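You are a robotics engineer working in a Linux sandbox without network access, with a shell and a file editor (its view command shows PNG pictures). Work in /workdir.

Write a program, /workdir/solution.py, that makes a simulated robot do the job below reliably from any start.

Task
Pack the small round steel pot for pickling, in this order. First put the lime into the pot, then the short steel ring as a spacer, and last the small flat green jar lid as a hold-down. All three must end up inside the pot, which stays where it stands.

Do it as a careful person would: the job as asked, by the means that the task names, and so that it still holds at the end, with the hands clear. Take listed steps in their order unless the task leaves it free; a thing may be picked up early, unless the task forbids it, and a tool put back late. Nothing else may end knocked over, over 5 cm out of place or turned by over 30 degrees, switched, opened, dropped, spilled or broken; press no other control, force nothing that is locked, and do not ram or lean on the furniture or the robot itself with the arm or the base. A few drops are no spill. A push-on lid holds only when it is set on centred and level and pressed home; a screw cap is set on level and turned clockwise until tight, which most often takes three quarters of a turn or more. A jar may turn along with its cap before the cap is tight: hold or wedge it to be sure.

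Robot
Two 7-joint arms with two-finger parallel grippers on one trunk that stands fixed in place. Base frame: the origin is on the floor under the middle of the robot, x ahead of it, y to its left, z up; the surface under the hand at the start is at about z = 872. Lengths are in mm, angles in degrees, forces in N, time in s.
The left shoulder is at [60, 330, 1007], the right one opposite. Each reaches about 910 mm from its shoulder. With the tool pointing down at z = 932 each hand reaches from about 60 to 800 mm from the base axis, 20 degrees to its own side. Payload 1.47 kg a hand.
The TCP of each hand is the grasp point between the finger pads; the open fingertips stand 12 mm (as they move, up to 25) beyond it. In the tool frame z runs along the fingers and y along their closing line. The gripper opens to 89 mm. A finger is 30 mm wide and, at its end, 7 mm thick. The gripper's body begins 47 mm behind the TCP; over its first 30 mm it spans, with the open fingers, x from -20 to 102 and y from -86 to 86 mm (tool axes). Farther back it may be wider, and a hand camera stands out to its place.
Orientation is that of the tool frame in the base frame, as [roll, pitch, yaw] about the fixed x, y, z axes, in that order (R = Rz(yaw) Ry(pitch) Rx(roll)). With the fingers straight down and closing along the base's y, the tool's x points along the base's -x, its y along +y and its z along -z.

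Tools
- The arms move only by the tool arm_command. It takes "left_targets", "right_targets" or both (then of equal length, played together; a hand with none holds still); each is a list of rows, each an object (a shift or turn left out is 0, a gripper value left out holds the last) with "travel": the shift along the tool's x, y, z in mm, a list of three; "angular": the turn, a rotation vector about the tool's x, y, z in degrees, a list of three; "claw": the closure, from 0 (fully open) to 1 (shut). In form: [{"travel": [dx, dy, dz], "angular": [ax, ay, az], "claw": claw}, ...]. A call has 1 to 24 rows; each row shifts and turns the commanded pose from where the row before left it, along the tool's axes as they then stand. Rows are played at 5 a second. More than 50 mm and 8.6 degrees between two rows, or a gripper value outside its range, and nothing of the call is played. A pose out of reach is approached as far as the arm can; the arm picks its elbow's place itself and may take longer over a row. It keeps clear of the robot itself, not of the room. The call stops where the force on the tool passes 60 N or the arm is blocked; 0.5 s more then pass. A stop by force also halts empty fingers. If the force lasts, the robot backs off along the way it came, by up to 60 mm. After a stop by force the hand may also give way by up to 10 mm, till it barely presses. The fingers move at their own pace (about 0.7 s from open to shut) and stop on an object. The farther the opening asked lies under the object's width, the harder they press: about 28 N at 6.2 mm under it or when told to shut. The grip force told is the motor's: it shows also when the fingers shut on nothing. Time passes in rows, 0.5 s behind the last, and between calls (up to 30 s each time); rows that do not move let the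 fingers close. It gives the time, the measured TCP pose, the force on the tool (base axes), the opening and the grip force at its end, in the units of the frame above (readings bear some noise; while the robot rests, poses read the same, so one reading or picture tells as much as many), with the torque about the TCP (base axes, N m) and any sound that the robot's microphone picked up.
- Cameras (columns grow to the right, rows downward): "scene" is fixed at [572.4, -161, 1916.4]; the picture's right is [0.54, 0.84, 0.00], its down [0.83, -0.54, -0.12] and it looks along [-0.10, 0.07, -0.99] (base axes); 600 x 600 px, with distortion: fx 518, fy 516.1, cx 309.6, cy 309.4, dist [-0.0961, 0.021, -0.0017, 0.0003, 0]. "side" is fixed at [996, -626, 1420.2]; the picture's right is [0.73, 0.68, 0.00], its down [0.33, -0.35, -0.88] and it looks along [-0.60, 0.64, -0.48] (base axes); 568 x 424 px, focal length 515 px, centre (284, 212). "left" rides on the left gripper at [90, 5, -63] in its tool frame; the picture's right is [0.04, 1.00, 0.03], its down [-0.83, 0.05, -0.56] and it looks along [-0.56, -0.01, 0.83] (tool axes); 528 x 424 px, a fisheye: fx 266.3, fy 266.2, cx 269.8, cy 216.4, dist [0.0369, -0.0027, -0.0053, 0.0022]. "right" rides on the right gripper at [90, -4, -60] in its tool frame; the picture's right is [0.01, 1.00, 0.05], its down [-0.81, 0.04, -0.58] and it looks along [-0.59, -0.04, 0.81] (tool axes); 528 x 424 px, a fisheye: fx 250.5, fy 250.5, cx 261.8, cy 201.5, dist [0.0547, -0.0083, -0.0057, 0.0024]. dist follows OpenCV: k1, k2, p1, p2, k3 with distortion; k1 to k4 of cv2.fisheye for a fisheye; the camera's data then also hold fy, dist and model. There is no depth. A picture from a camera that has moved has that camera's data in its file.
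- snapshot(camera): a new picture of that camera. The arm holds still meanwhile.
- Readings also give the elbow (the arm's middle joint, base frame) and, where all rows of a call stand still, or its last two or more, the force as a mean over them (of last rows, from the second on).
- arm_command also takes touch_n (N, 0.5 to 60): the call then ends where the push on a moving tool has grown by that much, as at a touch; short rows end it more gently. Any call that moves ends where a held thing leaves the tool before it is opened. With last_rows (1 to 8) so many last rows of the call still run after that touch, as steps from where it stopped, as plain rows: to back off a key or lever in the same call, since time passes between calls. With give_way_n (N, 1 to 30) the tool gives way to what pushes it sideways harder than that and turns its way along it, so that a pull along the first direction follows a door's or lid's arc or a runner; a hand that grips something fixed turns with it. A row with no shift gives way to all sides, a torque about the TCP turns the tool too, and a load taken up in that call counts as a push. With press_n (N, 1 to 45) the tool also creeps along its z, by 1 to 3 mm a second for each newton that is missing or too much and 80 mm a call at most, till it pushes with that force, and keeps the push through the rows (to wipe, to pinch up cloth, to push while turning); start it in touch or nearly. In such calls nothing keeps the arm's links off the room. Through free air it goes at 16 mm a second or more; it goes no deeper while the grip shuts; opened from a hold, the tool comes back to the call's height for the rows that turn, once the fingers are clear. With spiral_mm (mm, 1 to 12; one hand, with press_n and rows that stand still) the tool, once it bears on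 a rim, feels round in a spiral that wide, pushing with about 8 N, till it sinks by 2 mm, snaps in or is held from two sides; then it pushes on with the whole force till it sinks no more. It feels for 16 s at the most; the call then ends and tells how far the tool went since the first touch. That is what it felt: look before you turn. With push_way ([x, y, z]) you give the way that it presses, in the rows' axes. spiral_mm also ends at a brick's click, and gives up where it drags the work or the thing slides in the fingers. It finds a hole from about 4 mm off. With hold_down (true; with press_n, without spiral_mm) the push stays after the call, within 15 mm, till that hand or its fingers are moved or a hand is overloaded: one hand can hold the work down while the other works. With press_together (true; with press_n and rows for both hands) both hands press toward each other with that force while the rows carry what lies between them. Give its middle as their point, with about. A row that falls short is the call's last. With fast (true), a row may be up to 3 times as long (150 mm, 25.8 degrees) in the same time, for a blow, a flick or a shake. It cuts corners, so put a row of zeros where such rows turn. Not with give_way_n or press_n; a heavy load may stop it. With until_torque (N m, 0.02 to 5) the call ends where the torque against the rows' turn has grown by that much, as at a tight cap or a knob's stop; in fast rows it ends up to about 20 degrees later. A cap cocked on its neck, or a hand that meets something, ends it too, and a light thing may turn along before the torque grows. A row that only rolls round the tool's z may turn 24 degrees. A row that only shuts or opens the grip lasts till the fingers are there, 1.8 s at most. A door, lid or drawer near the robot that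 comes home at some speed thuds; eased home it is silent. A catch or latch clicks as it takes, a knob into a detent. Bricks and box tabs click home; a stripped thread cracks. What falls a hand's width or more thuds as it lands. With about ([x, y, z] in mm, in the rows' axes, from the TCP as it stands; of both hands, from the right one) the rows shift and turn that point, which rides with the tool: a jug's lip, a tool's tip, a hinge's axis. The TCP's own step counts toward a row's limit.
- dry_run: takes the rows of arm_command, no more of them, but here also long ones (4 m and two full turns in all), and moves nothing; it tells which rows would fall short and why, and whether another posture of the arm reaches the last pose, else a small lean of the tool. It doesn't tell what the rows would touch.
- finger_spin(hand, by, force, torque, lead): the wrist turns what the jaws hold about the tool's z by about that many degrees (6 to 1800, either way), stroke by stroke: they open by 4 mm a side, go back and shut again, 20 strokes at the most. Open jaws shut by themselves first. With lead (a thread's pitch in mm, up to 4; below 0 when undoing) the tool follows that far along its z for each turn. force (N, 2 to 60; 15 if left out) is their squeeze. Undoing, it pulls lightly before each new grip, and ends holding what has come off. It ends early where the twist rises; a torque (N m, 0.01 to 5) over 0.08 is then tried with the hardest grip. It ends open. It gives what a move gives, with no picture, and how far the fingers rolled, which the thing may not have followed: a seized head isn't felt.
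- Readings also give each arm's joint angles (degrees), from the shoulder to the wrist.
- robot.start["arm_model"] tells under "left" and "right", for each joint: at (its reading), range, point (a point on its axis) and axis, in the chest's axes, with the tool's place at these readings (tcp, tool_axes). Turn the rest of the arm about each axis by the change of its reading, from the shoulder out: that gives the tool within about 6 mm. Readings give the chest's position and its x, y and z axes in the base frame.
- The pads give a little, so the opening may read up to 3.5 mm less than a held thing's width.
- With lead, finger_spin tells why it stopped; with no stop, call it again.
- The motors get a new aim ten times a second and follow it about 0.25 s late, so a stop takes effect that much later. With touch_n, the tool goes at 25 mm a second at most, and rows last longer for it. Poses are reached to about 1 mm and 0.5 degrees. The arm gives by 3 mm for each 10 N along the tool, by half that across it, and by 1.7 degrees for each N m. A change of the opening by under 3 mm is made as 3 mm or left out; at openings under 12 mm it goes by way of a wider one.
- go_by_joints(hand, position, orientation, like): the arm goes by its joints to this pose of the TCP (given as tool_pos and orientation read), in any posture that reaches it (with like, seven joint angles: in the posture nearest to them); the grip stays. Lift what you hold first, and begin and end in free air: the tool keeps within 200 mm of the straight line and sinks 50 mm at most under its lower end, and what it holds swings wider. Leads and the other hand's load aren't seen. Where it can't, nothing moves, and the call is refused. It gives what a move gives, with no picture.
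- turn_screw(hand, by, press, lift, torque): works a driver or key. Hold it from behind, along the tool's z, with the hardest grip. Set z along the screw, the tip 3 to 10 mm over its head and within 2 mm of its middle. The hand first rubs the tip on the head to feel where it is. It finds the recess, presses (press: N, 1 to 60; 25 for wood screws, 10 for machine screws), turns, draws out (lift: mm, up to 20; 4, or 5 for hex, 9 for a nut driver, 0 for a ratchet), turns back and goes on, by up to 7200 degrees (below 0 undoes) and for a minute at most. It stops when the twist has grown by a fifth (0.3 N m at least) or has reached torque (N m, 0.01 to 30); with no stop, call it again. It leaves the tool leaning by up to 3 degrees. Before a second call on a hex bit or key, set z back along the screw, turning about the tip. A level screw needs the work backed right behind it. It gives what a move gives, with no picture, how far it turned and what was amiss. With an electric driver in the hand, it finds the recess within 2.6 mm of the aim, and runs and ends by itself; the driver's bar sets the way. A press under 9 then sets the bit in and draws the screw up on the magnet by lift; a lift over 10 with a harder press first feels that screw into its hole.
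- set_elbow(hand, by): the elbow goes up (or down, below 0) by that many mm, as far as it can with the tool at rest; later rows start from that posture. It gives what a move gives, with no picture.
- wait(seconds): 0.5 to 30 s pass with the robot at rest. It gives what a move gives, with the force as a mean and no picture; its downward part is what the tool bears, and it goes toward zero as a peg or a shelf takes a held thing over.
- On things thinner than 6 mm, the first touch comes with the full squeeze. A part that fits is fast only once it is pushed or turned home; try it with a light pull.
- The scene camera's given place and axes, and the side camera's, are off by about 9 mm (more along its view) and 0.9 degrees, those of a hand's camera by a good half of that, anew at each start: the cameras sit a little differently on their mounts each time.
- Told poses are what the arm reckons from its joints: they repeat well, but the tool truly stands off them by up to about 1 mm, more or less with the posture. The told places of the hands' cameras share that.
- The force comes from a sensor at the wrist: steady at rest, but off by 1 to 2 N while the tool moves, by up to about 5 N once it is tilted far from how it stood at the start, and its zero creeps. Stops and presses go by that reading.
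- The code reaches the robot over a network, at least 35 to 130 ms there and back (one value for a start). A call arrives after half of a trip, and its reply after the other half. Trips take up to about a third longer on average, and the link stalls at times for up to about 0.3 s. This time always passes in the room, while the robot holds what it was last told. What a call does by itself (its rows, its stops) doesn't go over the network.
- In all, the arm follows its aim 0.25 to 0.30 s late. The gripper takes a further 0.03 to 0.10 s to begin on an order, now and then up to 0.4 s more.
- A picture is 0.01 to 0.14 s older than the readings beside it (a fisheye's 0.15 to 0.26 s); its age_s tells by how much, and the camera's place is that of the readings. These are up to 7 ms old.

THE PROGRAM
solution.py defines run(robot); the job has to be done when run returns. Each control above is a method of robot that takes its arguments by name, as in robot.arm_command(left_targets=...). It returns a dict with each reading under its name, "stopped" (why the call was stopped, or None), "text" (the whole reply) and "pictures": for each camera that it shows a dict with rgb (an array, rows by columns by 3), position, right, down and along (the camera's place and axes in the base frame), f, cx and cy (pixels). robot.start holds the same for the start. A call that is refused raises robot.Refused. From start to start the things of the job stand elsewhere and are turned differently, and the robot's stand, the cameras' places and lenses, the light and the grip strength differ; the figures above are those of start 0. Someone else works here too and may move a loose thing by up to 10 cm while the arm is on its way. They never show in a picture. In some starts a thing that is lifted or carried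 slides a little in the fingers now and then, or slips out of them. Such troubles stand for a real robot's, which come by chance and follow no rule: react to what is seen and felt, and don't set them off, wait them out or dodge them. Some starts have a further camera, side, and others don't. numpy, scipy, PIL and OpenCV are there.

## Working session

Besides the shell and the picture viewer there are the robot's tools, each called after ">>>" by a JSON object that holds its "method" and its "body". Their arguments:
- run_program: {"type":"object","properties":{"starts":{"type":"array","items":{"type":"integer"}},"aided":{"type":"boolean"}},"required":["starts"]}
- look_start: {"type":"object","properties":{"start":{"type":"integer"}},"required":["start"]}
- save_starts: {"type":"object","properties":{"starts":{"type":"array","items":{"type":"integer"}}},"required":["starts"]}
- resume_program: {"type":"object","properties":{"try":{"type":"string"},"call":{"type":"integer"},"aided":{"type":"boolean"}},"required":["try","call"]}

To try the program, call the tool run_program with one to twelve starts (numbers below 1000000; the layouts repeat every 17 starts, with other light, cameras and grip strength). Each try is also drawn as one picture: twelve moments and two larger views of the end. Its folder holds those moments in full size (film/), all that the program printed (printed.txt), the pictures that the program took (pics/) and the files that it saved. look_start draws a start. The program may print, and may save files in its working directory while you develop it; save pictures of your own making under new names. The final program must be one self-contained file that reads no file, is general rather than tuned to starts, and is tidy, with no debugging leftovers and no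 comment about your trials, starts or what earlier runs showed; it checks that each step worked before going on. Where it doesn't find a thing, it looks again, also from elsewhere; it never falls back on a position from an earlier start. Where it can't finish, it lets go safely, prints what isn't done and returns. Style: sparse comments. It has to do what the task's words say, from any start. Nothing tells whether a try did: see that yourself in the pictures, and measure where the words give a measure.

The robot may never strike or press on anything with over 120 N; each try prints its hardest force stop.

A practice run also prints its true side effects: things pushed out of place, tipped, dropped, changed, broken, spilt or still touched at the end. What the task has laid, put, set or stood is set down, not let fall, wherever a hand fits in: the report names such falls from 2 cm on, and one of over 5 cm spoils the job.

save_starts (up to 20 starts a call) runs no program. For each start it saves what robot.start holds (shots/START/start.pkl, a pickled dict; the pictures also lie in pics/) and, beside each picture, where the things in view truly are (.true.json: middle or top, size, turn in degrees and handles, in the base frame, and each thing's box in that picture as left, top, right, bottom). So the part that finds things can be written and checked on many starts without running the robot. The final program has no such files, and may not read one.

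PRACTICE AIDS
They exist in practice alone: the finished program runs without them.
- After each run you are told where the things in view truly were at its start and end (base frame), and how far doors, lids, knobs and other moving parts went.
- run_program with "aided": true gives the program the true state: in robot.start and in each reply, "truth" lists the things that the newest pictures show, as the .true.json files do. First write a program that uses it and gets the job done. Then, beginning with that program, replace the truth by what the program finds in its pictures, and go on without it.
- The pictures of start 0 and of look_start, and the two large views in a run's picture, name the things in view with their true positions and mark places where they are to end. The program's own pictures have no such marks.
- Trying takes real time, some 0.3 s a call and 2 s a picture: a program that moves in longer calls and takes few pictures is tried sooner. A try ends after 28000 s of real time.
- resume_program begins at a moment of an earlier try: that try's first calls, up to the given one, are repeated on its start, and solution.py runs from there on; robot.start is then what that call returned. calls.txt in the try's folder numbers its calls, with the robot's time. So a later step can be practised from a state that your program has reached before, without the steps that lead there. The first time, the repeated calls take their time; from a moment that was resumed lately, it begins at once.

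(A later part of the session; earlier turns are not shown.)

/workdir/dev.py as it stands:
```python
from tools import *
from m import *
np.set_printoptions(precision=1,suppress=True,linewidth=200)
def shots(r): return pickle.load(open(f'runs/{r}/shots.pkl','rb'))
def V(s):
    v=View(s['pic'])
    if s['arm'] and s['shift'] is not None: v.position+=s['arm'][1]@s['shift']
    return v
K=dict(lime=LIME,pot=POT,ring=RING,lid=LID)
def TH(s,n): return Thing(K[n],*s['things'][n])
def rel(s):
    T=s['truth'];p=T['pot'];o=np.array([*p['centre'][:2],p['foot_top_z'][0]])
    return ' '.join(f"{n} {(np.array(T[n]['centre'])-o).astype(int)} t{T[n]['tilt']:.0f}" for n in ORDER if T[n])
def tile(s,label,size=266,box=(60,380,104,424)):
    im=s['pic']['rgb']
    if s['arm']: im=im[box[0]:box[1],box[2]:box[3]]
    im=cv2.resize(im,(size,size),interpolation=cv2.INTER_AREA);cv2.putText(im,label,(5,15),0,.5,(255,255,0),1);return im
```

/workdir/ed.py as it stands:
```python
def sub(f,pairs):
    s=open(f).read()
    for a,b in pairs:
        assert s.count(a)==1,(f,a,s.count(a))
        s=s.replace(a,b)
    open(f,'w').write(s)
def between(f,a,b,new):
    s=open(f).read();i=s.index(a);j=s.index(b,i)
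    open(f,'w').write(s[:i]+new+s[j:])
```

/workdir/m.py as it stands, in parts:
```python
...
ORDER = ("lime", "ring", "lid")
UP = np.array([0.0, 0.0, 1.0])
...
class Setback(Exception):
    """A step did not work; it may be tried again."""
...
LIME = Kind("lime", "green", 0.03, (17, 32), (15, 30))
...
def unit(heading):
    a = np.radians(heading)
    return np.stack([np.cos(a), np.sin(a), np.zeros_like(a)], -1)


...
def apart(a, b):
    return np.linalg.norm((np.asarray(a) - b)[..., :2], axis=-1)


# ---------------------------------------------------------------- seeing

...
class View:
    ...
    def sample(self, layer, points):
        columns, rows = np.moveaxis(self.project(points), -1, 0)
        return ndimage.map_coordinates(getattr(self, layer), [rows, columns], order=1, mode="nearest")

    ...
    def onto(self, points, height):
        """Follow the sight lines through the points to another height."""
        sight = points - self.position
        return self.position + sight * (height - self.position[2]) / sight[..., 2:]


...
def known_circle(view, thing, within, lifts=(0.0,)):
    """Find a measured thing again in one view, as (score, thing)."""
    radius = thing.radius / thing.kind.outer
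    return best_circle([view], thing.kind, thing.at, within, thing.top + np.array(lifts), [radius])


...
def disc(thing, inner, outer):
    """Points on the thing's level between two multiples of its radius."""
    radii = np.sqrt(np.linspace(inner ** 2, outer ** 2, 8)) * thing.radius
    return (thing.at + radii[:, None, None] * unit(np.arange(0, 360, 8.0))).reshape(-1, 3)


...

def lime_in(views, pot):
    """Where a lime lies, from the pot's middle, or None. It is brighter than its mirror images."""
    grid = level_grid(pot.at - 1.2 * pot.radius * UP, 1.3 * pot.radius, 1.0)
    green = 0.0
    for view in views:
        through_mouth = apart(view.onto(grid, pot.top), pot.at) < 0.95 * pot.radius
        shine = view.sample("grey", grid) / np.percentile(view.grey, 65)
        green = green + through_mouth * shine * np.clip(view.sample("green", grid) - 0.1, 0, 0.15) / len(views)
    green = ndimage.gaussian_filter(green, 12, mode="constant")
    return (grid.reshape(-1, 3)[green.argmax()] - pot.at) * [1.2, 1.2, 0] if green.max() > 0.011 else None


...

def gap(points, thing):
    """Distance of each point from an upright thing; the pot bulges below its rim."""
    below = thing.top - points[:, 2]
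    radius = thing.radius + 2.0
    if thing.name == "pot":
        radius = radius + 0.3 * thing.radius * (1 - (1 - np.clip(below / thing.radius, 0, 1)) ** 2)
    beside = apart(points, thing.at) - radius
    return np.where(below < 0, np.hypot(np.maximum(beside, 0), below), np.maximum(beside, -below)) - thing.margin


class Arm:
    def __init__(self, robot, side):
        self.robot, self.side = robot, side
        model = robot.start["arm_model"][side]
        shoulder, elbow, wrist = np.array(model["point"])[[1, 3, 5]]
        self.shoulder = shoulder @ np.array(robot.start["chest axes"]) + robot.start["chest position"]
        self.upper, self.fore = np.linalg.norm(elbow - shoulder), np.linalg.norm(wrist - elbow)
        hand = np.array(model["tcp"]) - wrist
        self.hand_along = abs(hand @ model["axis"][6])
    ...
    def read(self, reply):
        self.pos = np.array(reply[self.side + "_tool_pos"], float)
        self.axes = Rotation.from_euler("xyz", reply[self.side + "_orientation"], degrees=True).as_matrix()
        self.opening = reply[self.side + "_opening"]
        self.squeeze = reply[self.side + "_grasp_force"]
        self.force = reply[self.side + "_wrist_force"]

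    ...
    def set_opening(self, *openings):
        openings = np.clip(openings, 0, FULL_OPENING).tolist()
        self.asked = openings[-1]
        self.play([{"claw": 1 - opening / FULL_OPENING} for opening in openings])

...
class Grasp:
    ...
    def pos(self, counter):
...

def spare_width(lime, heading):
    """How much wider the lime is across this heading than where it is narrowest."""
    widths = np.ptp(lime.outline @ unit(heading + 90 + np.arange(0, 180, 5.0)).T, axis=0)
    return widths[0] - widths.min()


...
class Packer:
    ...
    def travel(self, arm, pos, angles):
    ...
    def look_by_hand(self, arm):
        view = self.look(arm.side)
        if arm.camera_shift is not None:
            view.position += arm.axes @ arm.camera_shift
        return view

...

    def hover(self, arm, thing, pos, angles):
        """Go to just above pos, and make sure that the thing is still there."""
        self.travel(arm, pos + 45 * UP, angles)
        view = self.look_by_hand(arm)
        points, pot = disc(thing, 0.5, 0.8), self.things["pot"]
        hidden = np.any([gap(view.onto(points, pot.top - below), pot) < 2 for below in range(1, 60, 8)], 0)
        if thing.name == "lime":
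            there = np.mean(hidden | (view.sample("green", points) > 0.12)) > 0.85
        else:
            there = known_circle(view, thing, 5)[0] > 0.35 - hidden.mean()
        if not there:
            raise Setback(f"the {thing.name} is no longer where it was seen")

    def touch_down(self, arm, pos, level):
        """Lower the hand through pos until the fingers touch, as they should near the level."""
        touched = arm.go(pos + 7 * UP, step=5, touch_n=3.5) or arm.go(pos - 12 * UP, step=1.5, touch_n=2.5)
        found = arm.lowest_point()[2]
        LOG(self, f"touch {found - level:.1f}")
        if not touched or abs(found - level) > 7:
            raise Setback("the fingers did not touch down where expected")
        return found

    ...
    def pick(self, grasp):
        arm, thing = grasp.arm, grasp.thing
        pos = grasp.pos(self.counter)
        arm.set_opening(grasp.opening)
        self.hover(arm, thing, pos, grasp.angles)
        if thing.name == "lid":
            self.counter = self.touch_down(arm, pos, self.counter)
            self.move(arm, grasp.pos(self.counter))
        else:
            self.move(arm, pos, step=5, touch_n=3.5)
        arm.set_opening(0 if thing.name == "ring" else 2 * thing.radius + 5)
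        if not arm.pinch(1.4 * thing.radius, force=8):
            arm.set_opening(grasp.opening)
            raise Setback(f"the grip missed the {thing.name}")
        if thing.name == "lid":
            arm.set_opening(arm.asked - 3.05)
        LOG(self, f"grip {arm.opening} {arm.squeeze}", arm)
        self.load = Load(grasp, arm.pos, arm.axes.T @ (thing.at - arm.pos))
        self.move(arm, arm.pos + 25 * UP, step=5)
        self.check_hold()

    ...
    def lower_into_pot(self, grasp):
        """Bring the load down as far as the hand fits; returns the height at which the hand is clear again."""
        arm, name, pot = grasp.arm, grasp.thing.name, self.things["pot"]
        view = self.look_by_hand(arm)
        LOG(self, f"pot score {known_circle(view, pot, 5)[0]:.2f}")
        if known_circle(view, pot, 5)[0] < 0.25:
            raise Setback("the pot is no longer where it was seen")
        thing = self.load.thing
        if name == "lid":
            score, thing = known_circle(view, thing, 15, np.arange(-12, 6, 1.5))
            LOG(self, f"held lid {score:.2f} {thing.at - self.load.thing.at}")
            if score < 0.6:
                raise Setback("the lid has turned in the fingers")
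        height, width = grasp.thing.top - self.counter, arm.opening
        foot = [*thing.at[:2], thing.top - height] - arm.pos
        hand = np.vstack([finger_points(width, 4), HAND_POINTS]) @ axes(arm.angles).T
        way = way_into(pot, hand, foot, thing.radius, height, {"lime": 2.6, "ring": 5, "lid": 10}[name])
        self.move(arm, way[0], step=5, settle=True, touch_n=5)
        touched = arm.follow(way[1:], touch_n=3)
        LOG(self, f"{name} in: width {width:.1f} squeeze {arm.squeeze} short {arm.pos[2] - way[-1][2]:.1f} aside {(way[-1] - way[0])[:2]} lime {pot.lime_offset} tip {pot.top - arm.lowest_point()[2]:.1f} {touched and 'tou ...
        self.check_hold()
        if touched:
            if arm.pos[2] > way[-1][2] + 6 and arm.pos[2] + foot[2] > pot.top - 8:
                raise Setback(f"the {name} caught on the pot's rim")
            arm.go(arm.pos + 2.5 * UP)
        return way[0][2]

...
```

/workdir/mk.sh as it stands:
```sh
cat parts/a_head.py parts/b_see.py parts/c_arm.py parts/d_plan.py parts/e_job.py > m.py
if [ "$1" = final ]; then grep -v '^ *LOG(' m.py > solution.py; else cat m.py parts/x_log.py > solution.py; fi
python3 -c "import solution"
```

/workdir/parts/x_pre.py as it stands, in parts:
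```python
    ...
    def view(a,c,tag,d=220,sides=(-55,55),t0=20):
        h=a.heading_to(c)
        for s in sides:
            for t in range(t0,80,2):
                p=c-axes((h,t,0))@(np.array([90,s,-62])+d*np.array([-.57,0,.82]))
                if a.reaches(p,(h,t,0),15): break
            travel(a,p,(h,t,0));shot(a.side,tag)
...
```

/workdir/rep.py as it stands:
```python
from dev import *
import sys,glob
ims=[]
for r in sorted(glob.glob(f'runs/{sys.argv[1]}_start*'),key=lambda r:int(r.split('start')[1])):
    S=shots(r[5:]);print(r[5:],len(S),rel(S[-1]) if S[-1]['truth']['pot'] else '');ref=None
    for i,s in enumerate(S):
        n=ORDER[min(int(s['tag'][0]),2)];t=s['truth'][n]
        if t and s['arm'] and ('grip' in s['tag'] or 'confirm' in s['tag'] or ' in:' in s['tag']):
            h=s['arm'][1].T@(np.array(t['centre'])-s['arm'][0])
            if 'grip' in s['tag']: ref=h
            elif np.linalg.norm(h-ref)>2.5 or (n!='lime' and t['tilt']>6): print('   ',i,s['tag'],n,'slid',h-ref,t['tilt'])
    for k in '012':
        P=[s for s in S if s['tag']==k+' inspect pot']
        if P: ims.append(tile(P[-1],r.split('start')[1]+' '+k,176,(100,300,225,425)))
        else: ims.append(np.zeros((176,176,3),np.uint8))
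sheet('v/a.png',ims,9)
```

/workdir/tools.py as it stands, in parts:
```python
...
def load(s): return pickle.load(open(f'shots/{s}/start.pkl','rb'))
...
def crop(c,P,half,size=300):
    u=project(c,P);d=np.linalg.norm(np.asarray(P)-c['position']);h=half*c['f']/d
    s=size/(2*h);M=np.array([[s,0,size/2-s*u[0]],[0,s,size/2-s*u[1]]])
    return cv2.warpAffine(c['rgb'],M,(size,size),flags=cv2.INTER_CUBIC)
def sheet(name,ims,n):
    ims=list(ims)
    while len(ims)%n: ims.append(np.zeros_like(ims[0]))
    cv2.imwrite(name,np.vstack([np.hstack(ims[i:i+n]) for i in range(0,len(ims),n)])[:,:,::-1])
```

```bash
cd /workdir && for r in runs/040_*; do echo $r; grep -E "carry|pot score|held lid|changed|touch [-0-9]|slide|tilt" $r/log.txt | sed 's/, / /g' | tr '\n' '|'; echo; done; python3 rep.py 040; cat > t30.py <<'E'
from dev import *
import glob
ims=[]
for r in sorted(glob.glob('runs/040_*')):
    S=shots(r[5:]);ims+=[tile(s,r[-3:],170) for s in S if 'lower_into' in s['tag']]+[tile([s for s in S if s['tag'].endswith('inspect pot')][-1],'end',170,(100,300,225,425))]
sheet('v/a.png',ims,8)
E
python3 t30.py
```

```text
runs/040_start171
9 lime right turn -40 tilt 4 merit 17|11 carry [24 24 24 24 24 24 24 24 24 24 44 64 84 104 114 114 114 114 109]|12 pot score 0.53|18 ring right turn 0 tilt 4 merit 24|20 carry [25 25 25 25 25 25 25 25 25 25 25 25 25 25 25 25 25 45 65 85 105 105 105 105 105 105 109]|21 pot score 0.74|24 changed 0.34|27 slide [ 60.7  33.  -45. ] [ -36.2 -135.2    0. ]|27 touch -10.9|32 lid right turn 0 tilt 28 merit 10|33 touch 2.6|34 carry [25 25 35 55 75 95 105 105 105 105 105 107]|35 pot score 0.56|35 held lid 0.99 [0.  0.  4.5]|38 changed 0.66|
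runs/040_start173
9 lime right turn 80 tilt 0 merit 15|11 carry [25 25 25 45 65 85 105 105 105 105 105 105 105 105 105 105 108]|12 pot score 0.58|18 ring right turn 0 tilt 0 merit 33|20 carry [25 25 25 25 25 25 25 25 25 25 25 35 55 75 95 105 105 105 105 105 107]|21 pot score 0.61|24 changed 0.33|27 lid right turn 0 tilt 18 merit 13|28 touch 1.6|29 carry [24 24 24 24 44 64 84 104 104 104 104 104 104 106]|30 pot score 0.49|30 held lid 0.98 [1.  0.  4.5]|33 changed 0.70|
runs/040_start177
9 lime right turn -70 tilt 0 merit 17|11 carry [24 24 24 24 24 24 34 54 74 94 114 114 114 114 114 114 119]|12 pot score 0.65|18 ring right turn 0 tilt 0 merit 21|20 carry [25 25 25 25 25 25 35 55 75 95 115 115 115 115 115 115 119]|21 pot score 0.72|24 changed 0.23|27 lid right turn 10 tilt 54 merit -2|28 touch 1.0|29 carry [24 24 24 34 34 34 34 34 34 24 44 64 74 94 94 94 114 114 124 124 124 124 119]|30 pot score 0.36|30 held lid 0.98 [-1.   0.   4.5]|33 changed 0.54|
runs/040_start179
9 lime right turn 40 tilt 34 merit 9|11 carry [25 25 25 25 25 25 25 25 25 25 25 25 25 25 25 25 25 25 25 35 55 75 95 115 115 115 115 115 115 117]|12 pot score 0.54|18 ring right turn 0 tilt 34 merit 23|20 carry [65 85 105 115 115 115 115 115 115 118]|21 pot score 0.54|24 changed 0.56|27 lid right turn 0 tilt 52 merit 2|28 touch 0.0|29 carry [25 25 25 25 45 65 75 85 95 115 115 115 115 115 115 118]|30 pot score 0.66|30 held lid 0.98 [0.  0.  4.5]|33 changed 0.47|
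runs/040_start184
9 lime right turn -15 tilt 26 merit 10|11 carry [25 25 35 55 75 95 115 115 115 115 115 115 120]|12 pot score 0.49|18 ring right turn 0 tilt 30 merit 16|20 carry [54 74 94 114 114 114 114 114 114 114 119]|21 pot score 0.69|24 changed 0.35|27 slide [-33.  65. -15.] [-134.4  134.4    0. ]|27 touch -0.3|34 lid right turn -5 tilt 24 merit 11|35 touch 2.4|36 carry [25 35 55 75 95 115 115 115 115 115 115 115 117]|37 pot score 0.62|37 held lid 0.98 [ 2.   1.  -1.5]|40 changed 0.67|
040_start171 38 lime [-4 -3 24] t70 ring [-10   3  35] t38 lid [-11  17  50] t38
040_start173 33 lime [ 4 -4 24] t15 ring [ 5 -2 20] t5 lid [-11  15  42] t38
040_start177 33 lime [ 3  2 27] t11 ring [ 3 -5 45] t18 lid [  2 -20  63] t18
040_start179 33 lime [  6 -15  29] t41 ring [ 2 -1 40] t56 lid [-6 33 60] t93
    12 0 lime in: lime slid [-1.  -1.   2.3] 21
040_start184 40 lime [ 7 -7 26] t18 ring [ 4 -7 44] t7 lid [-5 -1 65] t7
    37 2 lid in:  lid slid [-3.  -0.2  5.5] 1
```

View /workdir/v/a.png

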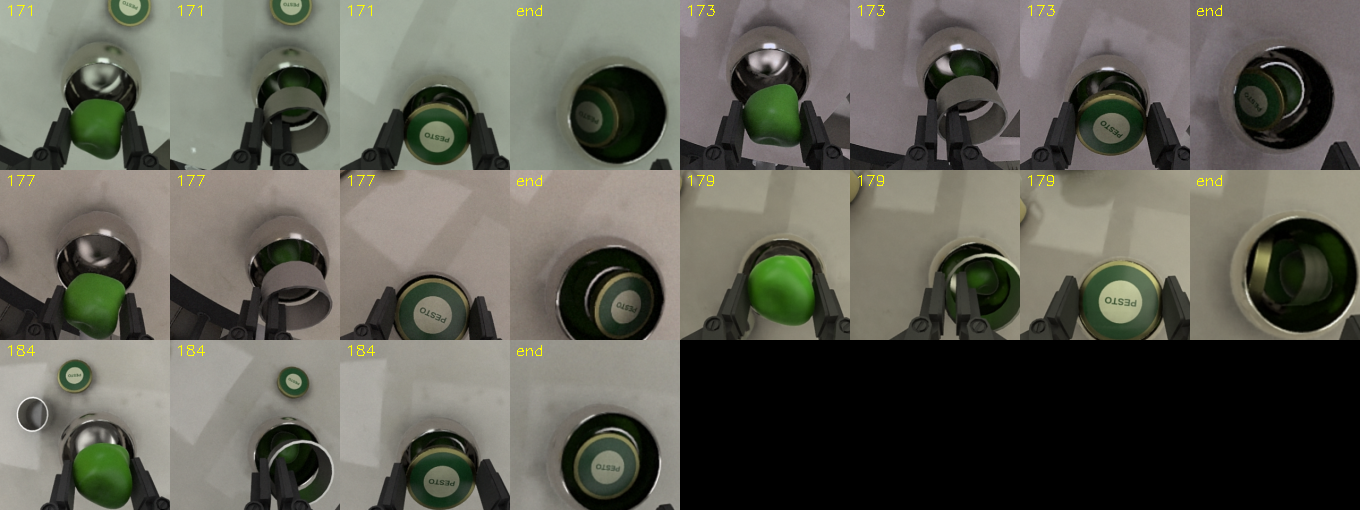

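```bash
cd /workdir && python3 - <<'E'
from ed import *
sub('parts/d_plan.py',[('def spare_width','''def check_place(view, thing, screen):
    """Make sure that a measured thing is still in its place, as far as another one doesn't screen it."""
    points = disc(thing, 0.5, 0.8) if thing.kind is LIME else disc(thing, 0.9, 1)
    hidden = np.any([gap(view.onto(points, screen.top - below), screen) < 2 for below in range(1, 60, 8)], 0)
    if thing.kind is LIME:
        there = np.mean(hidden | (view.sample("green", points) > 0.12)) > 0.85
    else:
        there = hidden.mean() > 0.7 or known_circle(view, thing, 5)[0] > 0.35 * (1 - hidden.mean())
    if not there:
        raise Setback(f"the {thing.name} is no longer where it was seen")


def spare_width''')])
# keep seeing helpers together
s=open('parts/d_plan.py').read();i=s.index('def check_place');j=s.index('def spare_width');cp=s[i:j];open('parts/d_plan.py','w').write(s[:i]+s[j:])
sub('parts/b_see.py',[('def lime_in(',cp+'def lime_in(')])
s=open('parts/c_arm.py').read();i=s.index('def gap(');j=s.index('class Arm');g=s[i:j];open('parts/c_arm.py','w').write(s[:i]+s[j:])
sub('parts/a_head.py',[('# ------------------------------------------------------------'+'---- seeing',g+'# ---------------------------------------------------------------- seeing')]) if '- seeing' in open('parts/a_head.py').read() else open('parts/a_head.py','a').write(g)
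between('parts/e_job.py','    def hover(','    def touch_down(','')
sub('parts/e_job.py',[("        self.hover(arm, thing, pos, grasp.angles)\n",'''        self.travel(arm, pos + 45 * UP, grasp.angles)
        check_place(self.look_by_hand(arm), thing, self.things["pot"])
'''),
('''        if known_circle(view, pot, 5)[0] < 0.25:
            raise Setback("the pot is no longer where it was seen")
        thing = self.load.thing
''','''        thing = self.load.thing
        check_place(view, pot, thing)
''')])
E
sh mk.sh; cat m.py parts/x_log.py > solution.py; cat > t30.py <<'E'
from dev import *
import glob
for r in sorted(glob.glob('runs/040_*')):
    for s in shots(r[5:]):
        if 'lower_into' in s['tag']:
            n=ORDER[int(s['tag'][0])];t=TH(s,n);T=s['truth'][n];t.at=np.array(T['centre'])+[0,0,0 if n=='lime' else T['size'][2]/2]
            v=V(s);pot=TH(s,'pot');h=np.any([gap(v.onto(disc(pot,.9,1),t.top-b),t)<2 for b in range(1,60,8)],0).mean()
            mv=[known_circle(v,replace(pot,at=pot.at+50*unit(a)),5)[0] for a in range(0,360,90)]
            print(r[-3:],n,f'{h:.2f} {known_circle(v,pot,5)[0]:.2f} thr {.35*(1-h):.2f} moved',np.round(np.array(mv)*100))
E
python3 t30.py
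cat > parts/x_drop.py <<'E'

_trace=Arm.trace;DROPPED=set();_carry=Packer.carry
def carry(self,grasp):
    n=grasp.thing.name;arm=grasp.arm
    def trace(places,turns,**k):
        del arm.trace
        i=int(np.random.default_rng(int(abs(arm.pos[0]*100))).uniform(.1,1)*len(places))+1
        arm.trace(places[:i],turns[:i])
        a=arm.asked;print('drop',n,round(apart(self.load.thing.at,self.things['pot'].at)),round(arm.pos[2]-self.load.taken_at[2]));arm.set_opening(arm.opening+8);arm.set_opening(a)
    if n not in DROPPED: DROPPED.add(n);arm.trace=trace
    _carry(self,grasp)
Packer.carry=carry
E
cat m.py parts/x_log.py parts/x_drop.py > solution.py
```

```text
171 lime 0.38 0.53 thr 0.22 moved [ 7. 11.  8. 14.]
171 ring 0.45 0.74 thr 0.19 moved [21.  5. 27.  3.]
171 lid 0.54 0.56 thr 0.16 moved [ 3. 14. 13. 12.]
173 lime 0.39 0.58 thr 0.21 moved [ 9. 12.  8.  5.]
173 ring 0.42 0.61 thr 0.20 moved [15.  8. 14.  5.]
173 lid 0.63 0.49 thr 0.13 moved [ 8. 12. 16.  7.]
177 lime 0.39 0.65 thr 0.21 moved [ 0.  8. -1. 11.]
177 ring 0.43 0.72 thr 0.20 moved [7. 8. 7. 5.]
177 lid 1.00 0.36 thr 0.00 moved [ 2.  9. 14. 12.]
179 lime 0.99 0.54 thr 0.00 moved [ 5.  4. 22.  6.]
179 ring 0.63 0.54 thr 0.13 moved [ 2.  8.  7. 18.]
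179 lid 1.00 0.66 thr 0.00 moved [ 2.  6. -1.  8.]
184 lime 0.53 0.49 thr 0.17 moved [-1.  6.  8.  3.]
184 ring 0.48 0.69 thr 0.18 moved [ 3.  5. 11. 17.]
184 lid 0.64 0.62 thr 0.12 moved [11.  6.  0.  5.]
```

>>> {"method": "run_program", "body": {"starts": [153,171,173,175,177,179], "aided": true}}

```text
start 153: the program ran to its end; ended at 371 s after 230 calls; force stops 0; side effects: none; picture: runs/041_start153/film.png
truly, at the start (base frame, mm): lime middle [365.0, -243.0, 892.0], turned -124.0 degrees; steel grease pot middle [614.0, -190.0, 914.0], turned -153.0 degrees; biscuit ring middle [698.0, 124.0, 887.0], turned 166.0 degrees; jar lid middle [782.0, -72.0, 878.0], turned 75.0 degrees; soap pump middle [431.0, 401.0, 1029.0], slid to -0.0 (shut 0.0, open 15.0); hand soap dispenser middle [420.0, 404.0, 937.0], turned 92.0 degrees
truly, at the end (base frame, mm): lime middle [625.0, -184.0, 900.0], turned 112.0 degrees; steel grease pot middle [614.0, -190.0, 914.0], turned -153.0 degrees; biscuit ring middle [599.0, -196.0, 906.0], turned 160.0 degrees; jar lid middle [631.0, -182.0, 928.0], turned 72.0 degrees; soap pump middle [431.0, 401.0, 1029.0], slid to -0.0 (shut 0.0, open 15.0); hand soap dispenser middle [420.0, 404.0, 937.0], turned 92.0 degrees; waffle maker plug middle [353.0, 642.0, 953.0], turned 93.0 degrees; waffle maker cord middle [429.0, 622.0, 884.0]
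truly, parts that move: soap pump slides from 0 (shut) to 15 (open) mm: -0 at the start, -0 to -0 on the way, -0 at the end; waffle maker lid turns from 0 (shut) to 100 (open) degrees: -0 at the start, -0 to -0 on the way, -0 at the end; disposal button slides from 0 (shut) to 5 (open) mm: -0 at the start, -0 to -0 on the way, -0 at the end; salad spinner crank turns from 0 (shut) to 360 (open) degrees: 0 at the start, 0 to 0 on the way, 0 at the end; salad spinner basket turns from 0 (shut) to 360 (open) degrees: -0 at the start, -0 to -0 on the way, -0 at the end; kitchen tap spout turns from -75 (shut) to 12 (open) degrees: 0 at the start, 0 to 0 on the way, 0 at the end; tap temperature dial turns from 0 (shut) to 80 (open) degrees: 0 at the start, 0 to 0 on the way, 0 at the end
drop lime 60 106
Setback: the lime slipped out
drop ring 15 104
Setback: the ring slipped out
Setback: the ring was not found
Setback: the grip missed the lid
drop lid 193 25
Setback: the lid slipped out

start 171: the program ran to its end; ended at 659 s after 357 calls; force stops 0; side effects: none; picture: runs/041_start171/film.png
truly, at the start (base frame, mm): lime middle [466.0, -14.0, 892.0], turned 165.0 degrees; steel grease pot middle [711.0, -115.0, 914.0], turned 161.0 degrees; biscuit ring middle [422.0, 127.0, 887.0], turned -173.0 degrees; jar lid middle [819.0, -118.0, 877.0], turned 90.0 degrees; soap pump middle [551.0, 383.0, 1030.0], slid to -0.0 (shut 0.0, open 15.0); hand soap dispenser middle [547.0, 393.0, 937.0], turned 43.0 degrees
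truly, at the end (base frame, mm): lime middle [710.0, -120.0, 898.0], turned -61.0 degrees; steel grease pot middle [710.0, -114.0, 914.0], turned 161.0 degrees; biscuit ring middle [717.0, -108.0, 945.0], turned -164.0 degrees; jar lid middle [766.0, -216.0, 878.0], turned 89.0 degrees; soap pump middle [551.0, 383.0, 1030.0], slid to -0.0 (shut 0.0, open 15.0); hand soap dispenser middle [547.0, 393.0, 937.0], turned 43.0 degrees; waffle maker plug middle [516.0, 672.0, 954.0], turned 84.0 degrees
truly, parts that move: soap pump slides from 0 (shut) to 15 (open) mm: -0 at the start, -0 to -0 on the way, -0 at the end; dishwasher program dial turns from 0 (shut) to 240 (open) degrees: 0 at the start, 0 to 0 on the way, 0 at the end; disposal button slides from 0 (shut) to 5 (open) mm: -0 at the start, -0 to -0 on the way, -0 at the end; kitchen tap spout turns from -75 (shut) to 12 (open) degrees: 0 at the start, 0 to 0 on the way, 0 at the end; tap lever turns from 0 (shut) to 48 (open) degrees: -0 at the start, -0 to -0 on the way, -0 at the end; tap temperature dial turns from 0 (shut) to 80 (open) degrees: 0 at the start, 0 to 0 on the way, 0 at the end; salad spinner crank turns from 0 (shut) to 360 (open) degrees: -0 at the start, -0 to -0 on the way, -0 at the end; salad spinner basket turns from 0 (shut) to 360 (open) degrees: -0 at the start, -0 to -0 on the way, -0 at the end
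drop lime 104 65
Setback: the lime slipped out
drop ring 15 116
Setback: the ring slipped out
Setback: the ring was not found
drop lid 114 74
Setback: the lid slipped out
Setback: stopped in row 4 (right hand): the force on the tool changed by as much as was asked; the commanded pose now lies on the row's line, as far along as the tool got
Setback: stopped in row 4 (right hand): the force on the tool changed by as much as was asked; the commanded pose now lies on the row's line, as far along as the tool got
Setback: stopped in row 4 (right hand): the force on the tool changed by as much as was asked; the commanded pose now lies on the row's line, as far along as the tool got
Setback: stopped in row 4 (right hand): the force on the tool changed by as much as was asked; the commanded pose now lies on the row's line, as far along as the tool got
Setback: stopped in row 3 (right hand): the force on the tool changed by as much as was asked; the commanded pose now lies on the row's line, as far along as the tool got
Not in the pot: lid

start 173: the program ran to its end; ended at 307 s after 184 calls; force stops 0; side effects: none; picture: runs/041_start173/film.png
truly, at the start (base frame, mm): lime middle [580.0, 32.0, 881.0], turned -51.0 degrees; steel grease pot middle [608.0, -97.0, 903.0], turned 90.0 degrees; biscuit ring middle [478.0, 167.0, 876.0], turned -176.0 degrees; jar lid middle [780.0, -37.0, 867.0], turned 75.0 degrees; soap pump middle [427.0, 481.0, 1016.0], slid to -0.0 (shut 0.0, open 15.0); hand soap dispenser middle [419.0, 487.0, 925.0], turned 76.0 degrees
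truly, at the end (base frame, mm): lime middle [609.0, -101.0, 886.0], turned -54.0 degrees; steel grease pot middle [608.0, -97.0, 903.0], turned 90.0 degrees; biscuit ring middle [609.0, -109.0, 895.0], turned 156.0 degrees; jar lid middle [607.0, -119.0, 913.0], turned 36.0 degrees; soap pump middle [427.0, 481.0, 1016.0], slid to -0.0 (shut 0.0, open 15.0); hand soap dispenser middle [419.0, 487.0, 925.0], turned 76.0 degrees; waffle maker plug middle [376.0, 692.0, 941.0], turned 91.0 degrees
truly, parts that move: soap pump slides from 0 (shut) to 15 (open) mm: -0 at the start, -0 to -0 on the way, -0 at the end; salad spinner crank turns from 0 (shut) to 360 (open) degrees: 0 at the start, 0 to 0 on the way, 0 at the end; disposal button slides from 0 (shut) to 5 (open) mm: -0 at the start, -0 to -0 on the way, -0 at the end; cutlery cabinet upper drawer slides from 0 (shut) to 421 (open) mm: 56.6 at the start, 56.6 to 56.6 on the way, 56.6 at the end
drop lime 56 105
Setback: the lime slipped out
drop ring 177 25
Setback: the ring slipped out
drop lid 14 104
Setback: the lid slipped out
Setback: the lid was not found

start 175: the program ran to its end; ended at 457 s after 256 calls; force stops 0; side effects: none; picture: runs/041_start175/film.png
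truly, at the start (base frame, mm): lime middle [385.0, -123.0, 906.0], turned 146.0 degrees; steel grease pot middle [574.0, -69.0, 928.0], turned 129.0 degrees; biscuit ring middle [430.0, 57.0, 900.0], turned 90.0 degrees; jar lid middle [800.0, -109.0, 891.0], turned 105.0 degrees; soap pump middle [415.0, 364.0, 1046.0], slid to -0.0 (shut 0.0, open 16.0); hand soap dispenser middle [406.0, 358.0, 951.0], turned 141.0 degrees
truly, at the end (base frame, mm): lime middle [583.0, -53.0, 912.0], turned 150.0 degrees; steel grease pot middle [574.0, -69.0, 928.0], turned 129.0 degrees; biscuit ring middle [475.0, 41.0, 913.0], turned -56.0 degrees; jar lid middle [800.0, -109.0, 891.0], turned 105.0 degrees; soap pump middle [415.0, 364.0, 1046.0], slid to -0.0 (shut 0.0, open 16.0); hand soap dispenser middle [406.0, 358.0, 951.0], turned 141.0 degrees; waffle maker plug middle [325.0, 618.0, 968.0], turned 96.0 degrees; waffle maker cord middle [404.0, 603.0, 898.0]; waffle maker lid middle [600.0, 541.0, 975.0], turned to -0.0 degrees (shut 0.0, open 100.0)
truly, parts that move: soap pump slides from 0 (shut) to 16 (open) mm: -0 at the start, -0 to -0 on the way, -0 at the end; waffle maker lid turns from 0 (shut) to 100 (open) degrees: -0 at the start, -0 to -0 on the way, -0 at the end; kitchen tap spout turns from -75 (shut) to 12 (open) degrees: 0 at the start, 0 to 0 on the way, 0 at the end; disposal button slides from 0 (shut) to 5 (open) mm: -0 at the start, -0 to -0 on the way, -0 at the end; tap lever turns from 0 (shut) to 48 (open) degrees: -0 at the start, -0 to -0 on the way, -0 at the end; tap temperature dial turns from 0 (shut) to 80 (open) degrees: 0 at the start, 0 to 0 on the way, 0 at the end
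drop lime 169 24
Setback: the lime slipped out
drop ring 74 106
Setback: the ring slipped out
Setback: the ring was not found
Setback: the ring was not found
Setback: the ring was not found
Setback: the ring was not found
Setback: the ring was not found
Not in the pot: ring, lid

start 177: the program ran to its end; ended at 374 s after 225 calls; force stops 0; side effects: none; picture: runs/041_start177/film.png
truly, at the start (base frame, mm): lime middle [584.0, -299.0, 999.0], turned 94.0 degrees; steel grease pot middle [608.0, -67.0, 1024.0], turned -36.0 degrees; biscuit ring middle [481.0, 119.0, 993.0], turned 135.0 degrees; jar lid middle [924.0, -149.0, 983.0], turned 93.0 degrees; dishwasher program dial middle [409.0, 42.0, 856.0], turned to 0.0 degrees (shut 0.0, open 240.0); dishwasher start button middle [398.0, -258.0, 849.0], slid to -0.0 (shut 0.0, open 2.0)
truly, at the end (base frame, mm): lime middle [622.0, -60.0, 1007.0], turned 169.0 degrees; steel grease pot middle [608.0, -67.0, 1024.0], turned -36.0 degrees; biscuit ring middle [621.0, -65.0, 1031.0], turned -27.0 degrees; jar lid middle [601.0, -85.0, 1046.0], turned 106.0 degrees; soap pump middle [610.0, 406.0, 1155.0], slid to -0.0 (shut 0.0, open 17.0); hand soap dispenser middle [598.0, 405.0, 1050.0], turned 113.0 degrees
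truly, parts that move: dishwasher program dial turns from 0 (shut) to 240 (open) degrees: 0 at the start, 0 to 0 on the way, 0 at the end; dishwasher start button slides from 0 (shut) to 2 (open) mm: -0 at the start, -0 to -0 on the way, -0 at the end; soap pump slides from 0 (shut) to 17 (open) mm: -0 at the start, -0 to -0 on the way, -0 at the end; waffle maker lid turns from 0 (shut) to 100 (open) degrees: -0 at the start, -0 to -0 on the way, -0 at the end; disposal button slides from 0 (shut) to 5 (open) mm: -0 at the start, -0 to -0 on the way, -0 at the end
drop lime 130 54
Setback: the lime slipped out
drop ring 90 105
Setback: the ring slipped out
drop lid 104 95
Setback: the lid slipped out

start 179: the program ran to its end; ended at 300 s after 184 calls; force stops 0; side effects: none; picture: runs/041_start179/film.png
truly, at the start (base frame, mm): lime middle [454.0, -314.0, 992.0], turned -137.0 degrees; steel grease pot middle [799.0, -66.0, 1016.0], turned 71.0 degrees; biscuit ring middle [685.0, -18.0, 985.0], turned 178.0 degrees; jar lid middle [936.0, -243.0, 975.0], turned 92.0 degrees; soap pump middle [632.0, 232.0, 1146.0], slid to -0.0 (shut 0.0, open 17.0); hand soap dispenser middle [620.0, 235.0, 1041.0], turned 97.0 degrees
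truly, at the end (base frame, mm): lime middle [796.0, -58.0, 996.0], turned 73.0 degrees; steel grease pot middle [798.0, -66.0, 1016.0], turned 73.0 degrees; biscuit ring middle [803.0, -50.0, 1011.0], turned -177.0 degrees; jar lid middle [816.0, -52.0, 1031.0], turned -66.0 degrees; waffle maker plug middle [454.0, 555.0, 1060.0], turned 94.0 degrees; soap pump middle [632.0, 232.0, 1146.0], slid to -0.0 (shut 0.0, open 17.0); waffle maker cord middle [540.0, 534.0, 982.0]
truly, parts that move: soap pump slides from 0 (shut) to 17 (open) mm: -0 at the start, -0 to -0 on the way, -0 at the end; dishwasher program dial turns from 0 (shut) to 240 (open) degrees: 0 at the start, 0 to 0 on the way, 0 at the end; disposal button slides from 0 (shut) to 5 (open) mm: -0 at the start, -0 to -0 on the way, -0 at the end
drop lime 88 114
Setback: the lime slipped out
drop ring 55 124
drop lid 75 113
Setback: the lid slipped out
```

```bash
cd /workdir && cat > t30.py <<'E'
from dev import *
ims=[]
S=shots('041_start171');print(rel(S[-1]))
ims+=[tile(s,'171',200,(100,300,104,424)) for s in S if s['tag'].endswith('inspect pot')][-2:]
ims+=[crop([s for s in S if s['cam']=='side'][-1]['pic'],[710,-114,930.],90,200)] if any(s['cam']=='side' for s in S) else []
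S=shots('041_start153')
for i,s in enumerate(S):
    if s['tag'] in('2 pick',): ims.append(tile(s,f'153 {i}',200));print(i,s['things']['lid'],s['truth']['lid']['centre'],S[i+1]['truth']['lid']['centre'])
sheet('v/a.png',ims,6)
E
python3 t30.py; grep -v carry runs/041_start153/log.txt | tail -14;  grep -v carry runs/041_start179/log.txt | grep -A6 "ring right"
```

```text
lime [ 0 -6 26] t178 ring [ 7  6 73] t89 lid [ -1   0 112] t2
48 (array([781.6, -72.3, 883.2]), np.float64(30.003927790699397)) [782.0, -72.0, 878.0] [750.0, 6.0, 878.0]
54 (array([748.6,   5.9, 882.2]), np.float64(30.030353628753883)) [750.0, 6.0, 878.0] [749.0, 6.0, 878.0]
61 (array([719.3, -30.2, 881.9]), np.float64(30.039706772694952)) [720.0, -30.0, 878.0] [720.0, -30.0, 878.0]
32 changed 0.51
48 lid right turn 0 tilt 16 merit 13
49 touch -0.3
54 lid right turn 0 tilt 16 merit 13
55 touch 0.2
55 grip 60.5 17.5
58 changed 0.02
61 lid right turn 0 tilt 6 merit 17
62 touch 0.1
62 grip 60.5 16.7
64 pot score 0.41
64 held lid 0.99 [4.  2.  4.5]
64 lid in: width 60.5 squeeze 17.1 short 0.5 aside [1. 0.] lime [18.  6. -0.] tip -1.8 None
67 changed 0.51
28 ring right turn -10 tilt 34 merit 8
29 grip 9.5 27.8
31 pot score 0.60
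31 ring in: width 9.5 squeeze 27.9 short -1.1 aside [-3. 12.] lime [-4.8 -1.2 -0. ] tip 35.2 None
34 changed 0.33
37 lid right turn 0 tilt 52 merit 2
38 touch 3.6
```

View /workdir/v/a.png

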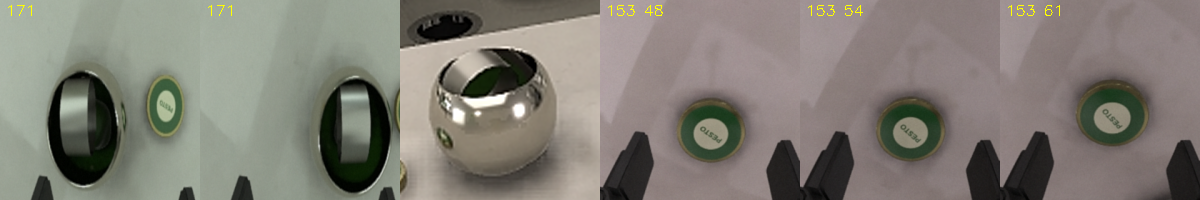

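```bash
cd /workdir && sh mk.sh
```

```text
(no output)
```

>>> {"method": "run_program", "body": {"starts": [201,218,235,252,269,205]}}

```text
start 201: the program ran to its end; ended at 286 s after 157 calls; force stops 0; side effects: none; picture: runs/042_start201/film.png
truly, at the start (base frame, mm): lime middle [692.0, -486.0, 1006.0], turned 138.0 degrees; steel grease pot middle [798.0, -335.0, 1031.0], turned 16.0 degrees; biscuit ring middle [859.0, -221.0, 1000.0], turned -172.0 degrees; jar lid middle [931.0, -300.0, 989.0], turned 90.0 degrees; dishwasher program dial middle [422.0, -94.0, 864.0], turned to 0.0 degrees (shut 0.0, open 240.0)
truly, at the end (base frame, mm): lime middle [809.0, -347.0, 1012.0], turned 153.0 degrees; steel grease pot middle [800.0, -335.0, 1031.0], turned 16.0 degrees; biscuit ring middle [815.0, -344.0, 1029.0], turned -157.0 degrees; jar lid middle [802.0, -330.0, 1052.0], turned 122.0 degrees; soap pump middle [644.0, 324.0, 1159.0], slid to -0.0 (shut 0.0, open 17.0); waffle maker plug middle [569.0, 573.0, 1074.0], turned 85.0 degrees; hand soap dispenser middle [632.0, 322.0, 1056.0], turned 119.0 degrees
truly, parts that move: dishwasher program dial turns from 0 (shut) to 240 (open) degrees: 0 at the start, 0 to 0 on the way, 0 at the end; soap pump slides from 0 (shut) to 17 (open) mm: -0 at the start, -0 to -0 on the way, -0 at the end; disposal button slides from 0 (shut) to 5 (open) mm: -0 at the start, -0 to -0 on the way, -0 at the end; dishwasher start button slides from 0 (shut) to 2 (open) mm: -0 at the start, -0 to -0 on the way, -0 at the end
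Setback: the lime slipped out
Setback: there is no room to grip the lid

start 218: the program ran to its end; ended at 238 s after 133 calls; force stops 0; side effects: none; picture: runs/042_start218/film.png
truly, at the start (base frame, mm): lime middle [692.0, -487.0, 1006.0], turned 138.0 degrees; steel grease pot middle [798.0, -335.0, 1031.0], turned 16.0 degrees; biscuit ring middle [859.0, -221.0, 1000.0], turned -172.0 degrees; jar lid middle [930.0, -301.0, 989.0], turned 90.0 degrees; dishwasher program dial middle [422.0, -94.0, 864.0], turned to 0.0 degrees (shut 0.0, open 240.0)
truly, at the end (base frame, mm): lime middle [796.0, -326.0, 1010.0], turned 151.0 degrees; steel grease pot middle [797.0, -336.0, 1031.0], turned 16.0 degrees; biscuit ring middle [791.0, -327.0, 1033.0], turned -100.0 degrees; jar lid middle [779.0, -341.0, 1053.0], turned 100.0 degrees; soap pump middle [644.0, 324.0, 1159.0], slid to -0.0 (shut 0.0, open 17.0); waffle maker plug middle [569.0, 573.0, 1074.0], turned 85.0 degrees; hand soap dispenser middle [632.0, 322.0, 1056.0], turned 119.0 degrees
truly, parts that move: dishwasher program dial turns from 0 (shut) to 240 (open) degrees: 0 at the start, 0 to 0 on the way, 0 at the end; soap pump slides from 0 (shut) to 17 (open) mm: -0 at the start, -0 to -0 on the way, -0 at the end; disposal button slides from 0 (shut) to 5 (open) mm: -0 at the start, -0 to -0 on the way, -0 at the end

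start 235: the program ran to its end; ended at 242 s after 135 calls; force stops 0; side effects: none; picture: runs/042_start235/film.png
truly, at the start (base frame, mm): lime middle [695.0, -489.0, 1006.0], turned 137.0 degrees; steel grease pot middle [798.0, -335.0, 1031.0], turned 16.0 degrees; biscuit ring middle [859.0, -221.0, 1000.0], turned -172.0 degrees; jar lid middle [931.0, -300.0, 989.0], turned 90.0 degrees; dishwasher program dial middle [422.0, -94.0, 864.0], turned to 0.0 degrees (shut 0.0, open 240.0)
truly, at the end (base frame, mm): lime middle [809.0, -334.0, 1010.0], turned 167.0 degrees; steel grease pot middle [796.0, -335.0, 1031.0], turned 17.0 degrees; biscuit ring middle [805.0, -337.0, 1029.0], turned -151.0 degrees; jar lid middle [778.0, -342.0, 1046.0], turned 114.0 degrees; soap pump middle [644.0, 324.0, 1159.0], slid to -0.0 (shut 0.0, open 17.0); waffle maker plug middle [569.0, 573.0, 1074.0], turned 85.0 degrees; hand soap dispenser middle [632.0, 322.0, 1056.0], turned 119.0 degrees
truly, parts that move: dishwasher program dial turns from 0 (shut) to 240 (open) degrees: 0 at the start, 0 to 0 on the way, 0 at the end; soap pump slides from 0 (shut) to 17 (open) mm: -0 at the start, -0 to -0 on the way, -0 at the end; disposal button slides from 0 (shut) to 5 (open) mm: -0 at the start, -0 to -0 on the way, -0 at the end; dishwasher start button slides from 0 (shut) to 2 (open) mm: -0 at the start, -0 to -0 on the way, -0 at the end

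start 252: the program ran to its end; ended at 299 s after 170 calls; force stops 0; side effects: none; picture: runs/042_start252/film.png
truly, at the start (base frame, mm): lime middle [695.0, -489.0, 1006.0], turned 137.0 degrees; steel grease pot middle [798.0, -335.0, 1031.0], turned 16.0 degrees; biscuit ring middle [859.0, -221.0, 1000.0], turned -172.0 degrees; jar lid middle [931.0, -300.0, 989.0], turned 90.0 degrees; dishwasher program dial middle [422.0, -94.0, 864.0], turned to 0.0 degrees (shut 0.0, open 240.0)
truly, at the end (base frame, mm): lime middle [803.0, -325.0, 1010.0], turned 164.0 degrees; steel grease pot middle [798.0, -334.0, 1031.0], turned 16.0 degrees; biscuit ring middle [803.0, -325.0, 1013.0], turned -130.0 degrees; jar lid middle [795.0, -335.0, 1043.0], turned 79.0 degrees; soap pump middle [644.0, 324.0, 1159.0], slid to -0.0 (shut 0.0, open 17.0); waffle maker plug middle [569.0, 573.0, 1074.0], turned 85.0 degrees; hand soap dispenser middle [632.0, 322.0, 1056.0], turned 119.0 degrees
truly, parts that move: dishwasher program dial turns from 0 (shut) to 240 (open) degrees: 0 at the start, 0 to 0 on the way, 0 at the end; soap pump slides from 0 (shut) to 17 (open) mm: -0 at the start, -0 to -0 on the way, -0 at the end; disposal button slides from 0 (shut) to 5 (open) mm: -0 at the start, -0 to -0 on the way, -0 at the end
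Setback: there is no room to grip the lid
Setback: the right arm fell short

start 269: the program ran to its end; ended at 237 s after 134 calls; force stops 0; side effects: none; picture: runs/042_start269/film.png
truly, at the start (base frame, mm): lime middle [695.0, -489.0, 1006.0], turned 137.0 degrees; steel grease pot middle [798.0, -335.0, 1031.0], turned 16.0 degrees; biscuit ring middle [859.0, -221.0, 1000.0], turned -172.0 degrees; jar lid middle [931.0, -300.0, 989.0], turned 90.0 degrees; dishwasher program dial middle [422.0, -94.0, 864.0], turned to 0.0 degrees (shut 0.0, open 240.0)
truly, at the end (base frame, mm): lime middle [784.0, -316.0, 1015.0], turned -132.0 degrees; steel grease pot middle [797.0, -333.0, 1031.0], turned 16.0 degrees; biscuit ring middle [795.0, -324.0, 1022.0], turned -114.0 degrees; jar lid middle [810.0, -346.0, 1021.0], turned 94.0 degrees; soap pump middle [644.0, 324.0, 1159.0], slid to -0.0 (shut 0.0, open 17.0); hand soap dispenser middle [632.0, 322.0, 1056.0], turned 119.0 degrees
truly, parts that move: dishwasher program dial turns from 0 (shut) to 240 (open) degrees: 0 at the start, 0 to 0 on the way, 0 at the end; soap pump slides from 0 (shut) to 17 (open) mm: -0 at the start, -0 to -0 on the way, -0 at the end; disposal button slides from 0 (shut) to 5 (open) mm: -0 at the start, -0 to -0 on the way, -0 at the end

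start 205: the program ran to its end; ended at 240 s after 131 calls; force stops 0; side effects: none; picture: runs/042_start205/film.png
truly, at the start (base frame, mm): lime middle [467.0, -15.0, 892.0], turned 165.0 degrees; steel grease pot middle [711.0, -115.0, 914.0], turned 161.0 degrees; biscuit ring middle [422.0, 127.0, 887.0], turned -173.0 degrees; jar lid middle [819.0, -118.0, 877.0], turned 90.0 degrees; soap pump middle [551.0, 383.0, 1030.0], slid to -0.0 (shut 0.0, open 15.0)
truly, at the end (base frame, mm): lime middle [702.0, -105.0, 896.0], turned 148.0 degrees; steel grease pot middle [710.0, -115.0, 914.0], turned 161.0 degrees; biscuit ring middle [701.0, -105.0, 917.0], turned 151.0 degrees; jar lid middle [702.0, -117.0, 937.0], turned 99.0 degrees; soap pump middle [551.0, 383.0, 1030.0], slid to -0.0 (shut 0.0, open 15.0)
truly, parts that move: soap pump slides from 0 (shut) to 15 (open) mm: -0 at the start, -0 to -0 on the way, -0 at the end; disposal button slides from 0 (shut) to 5 (open) mm: -0 at the start, -0 to -0 on the way, -0 at the end; dishwasher program dial turns from 0 (shut) to 240 (open) degrees: 0 at the start, 0 to 0 on the way, 0 at the end; salad spinner crank turns from 0 (shut) to 360 (open) degrees: -0 at the start, -0 to -0 on the way, -0 at the end; salad spinner basket turns from 0 (shut) to 360 (open) degrees: -0 at the start, -0 to -0 on the way, -0 at the end
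```

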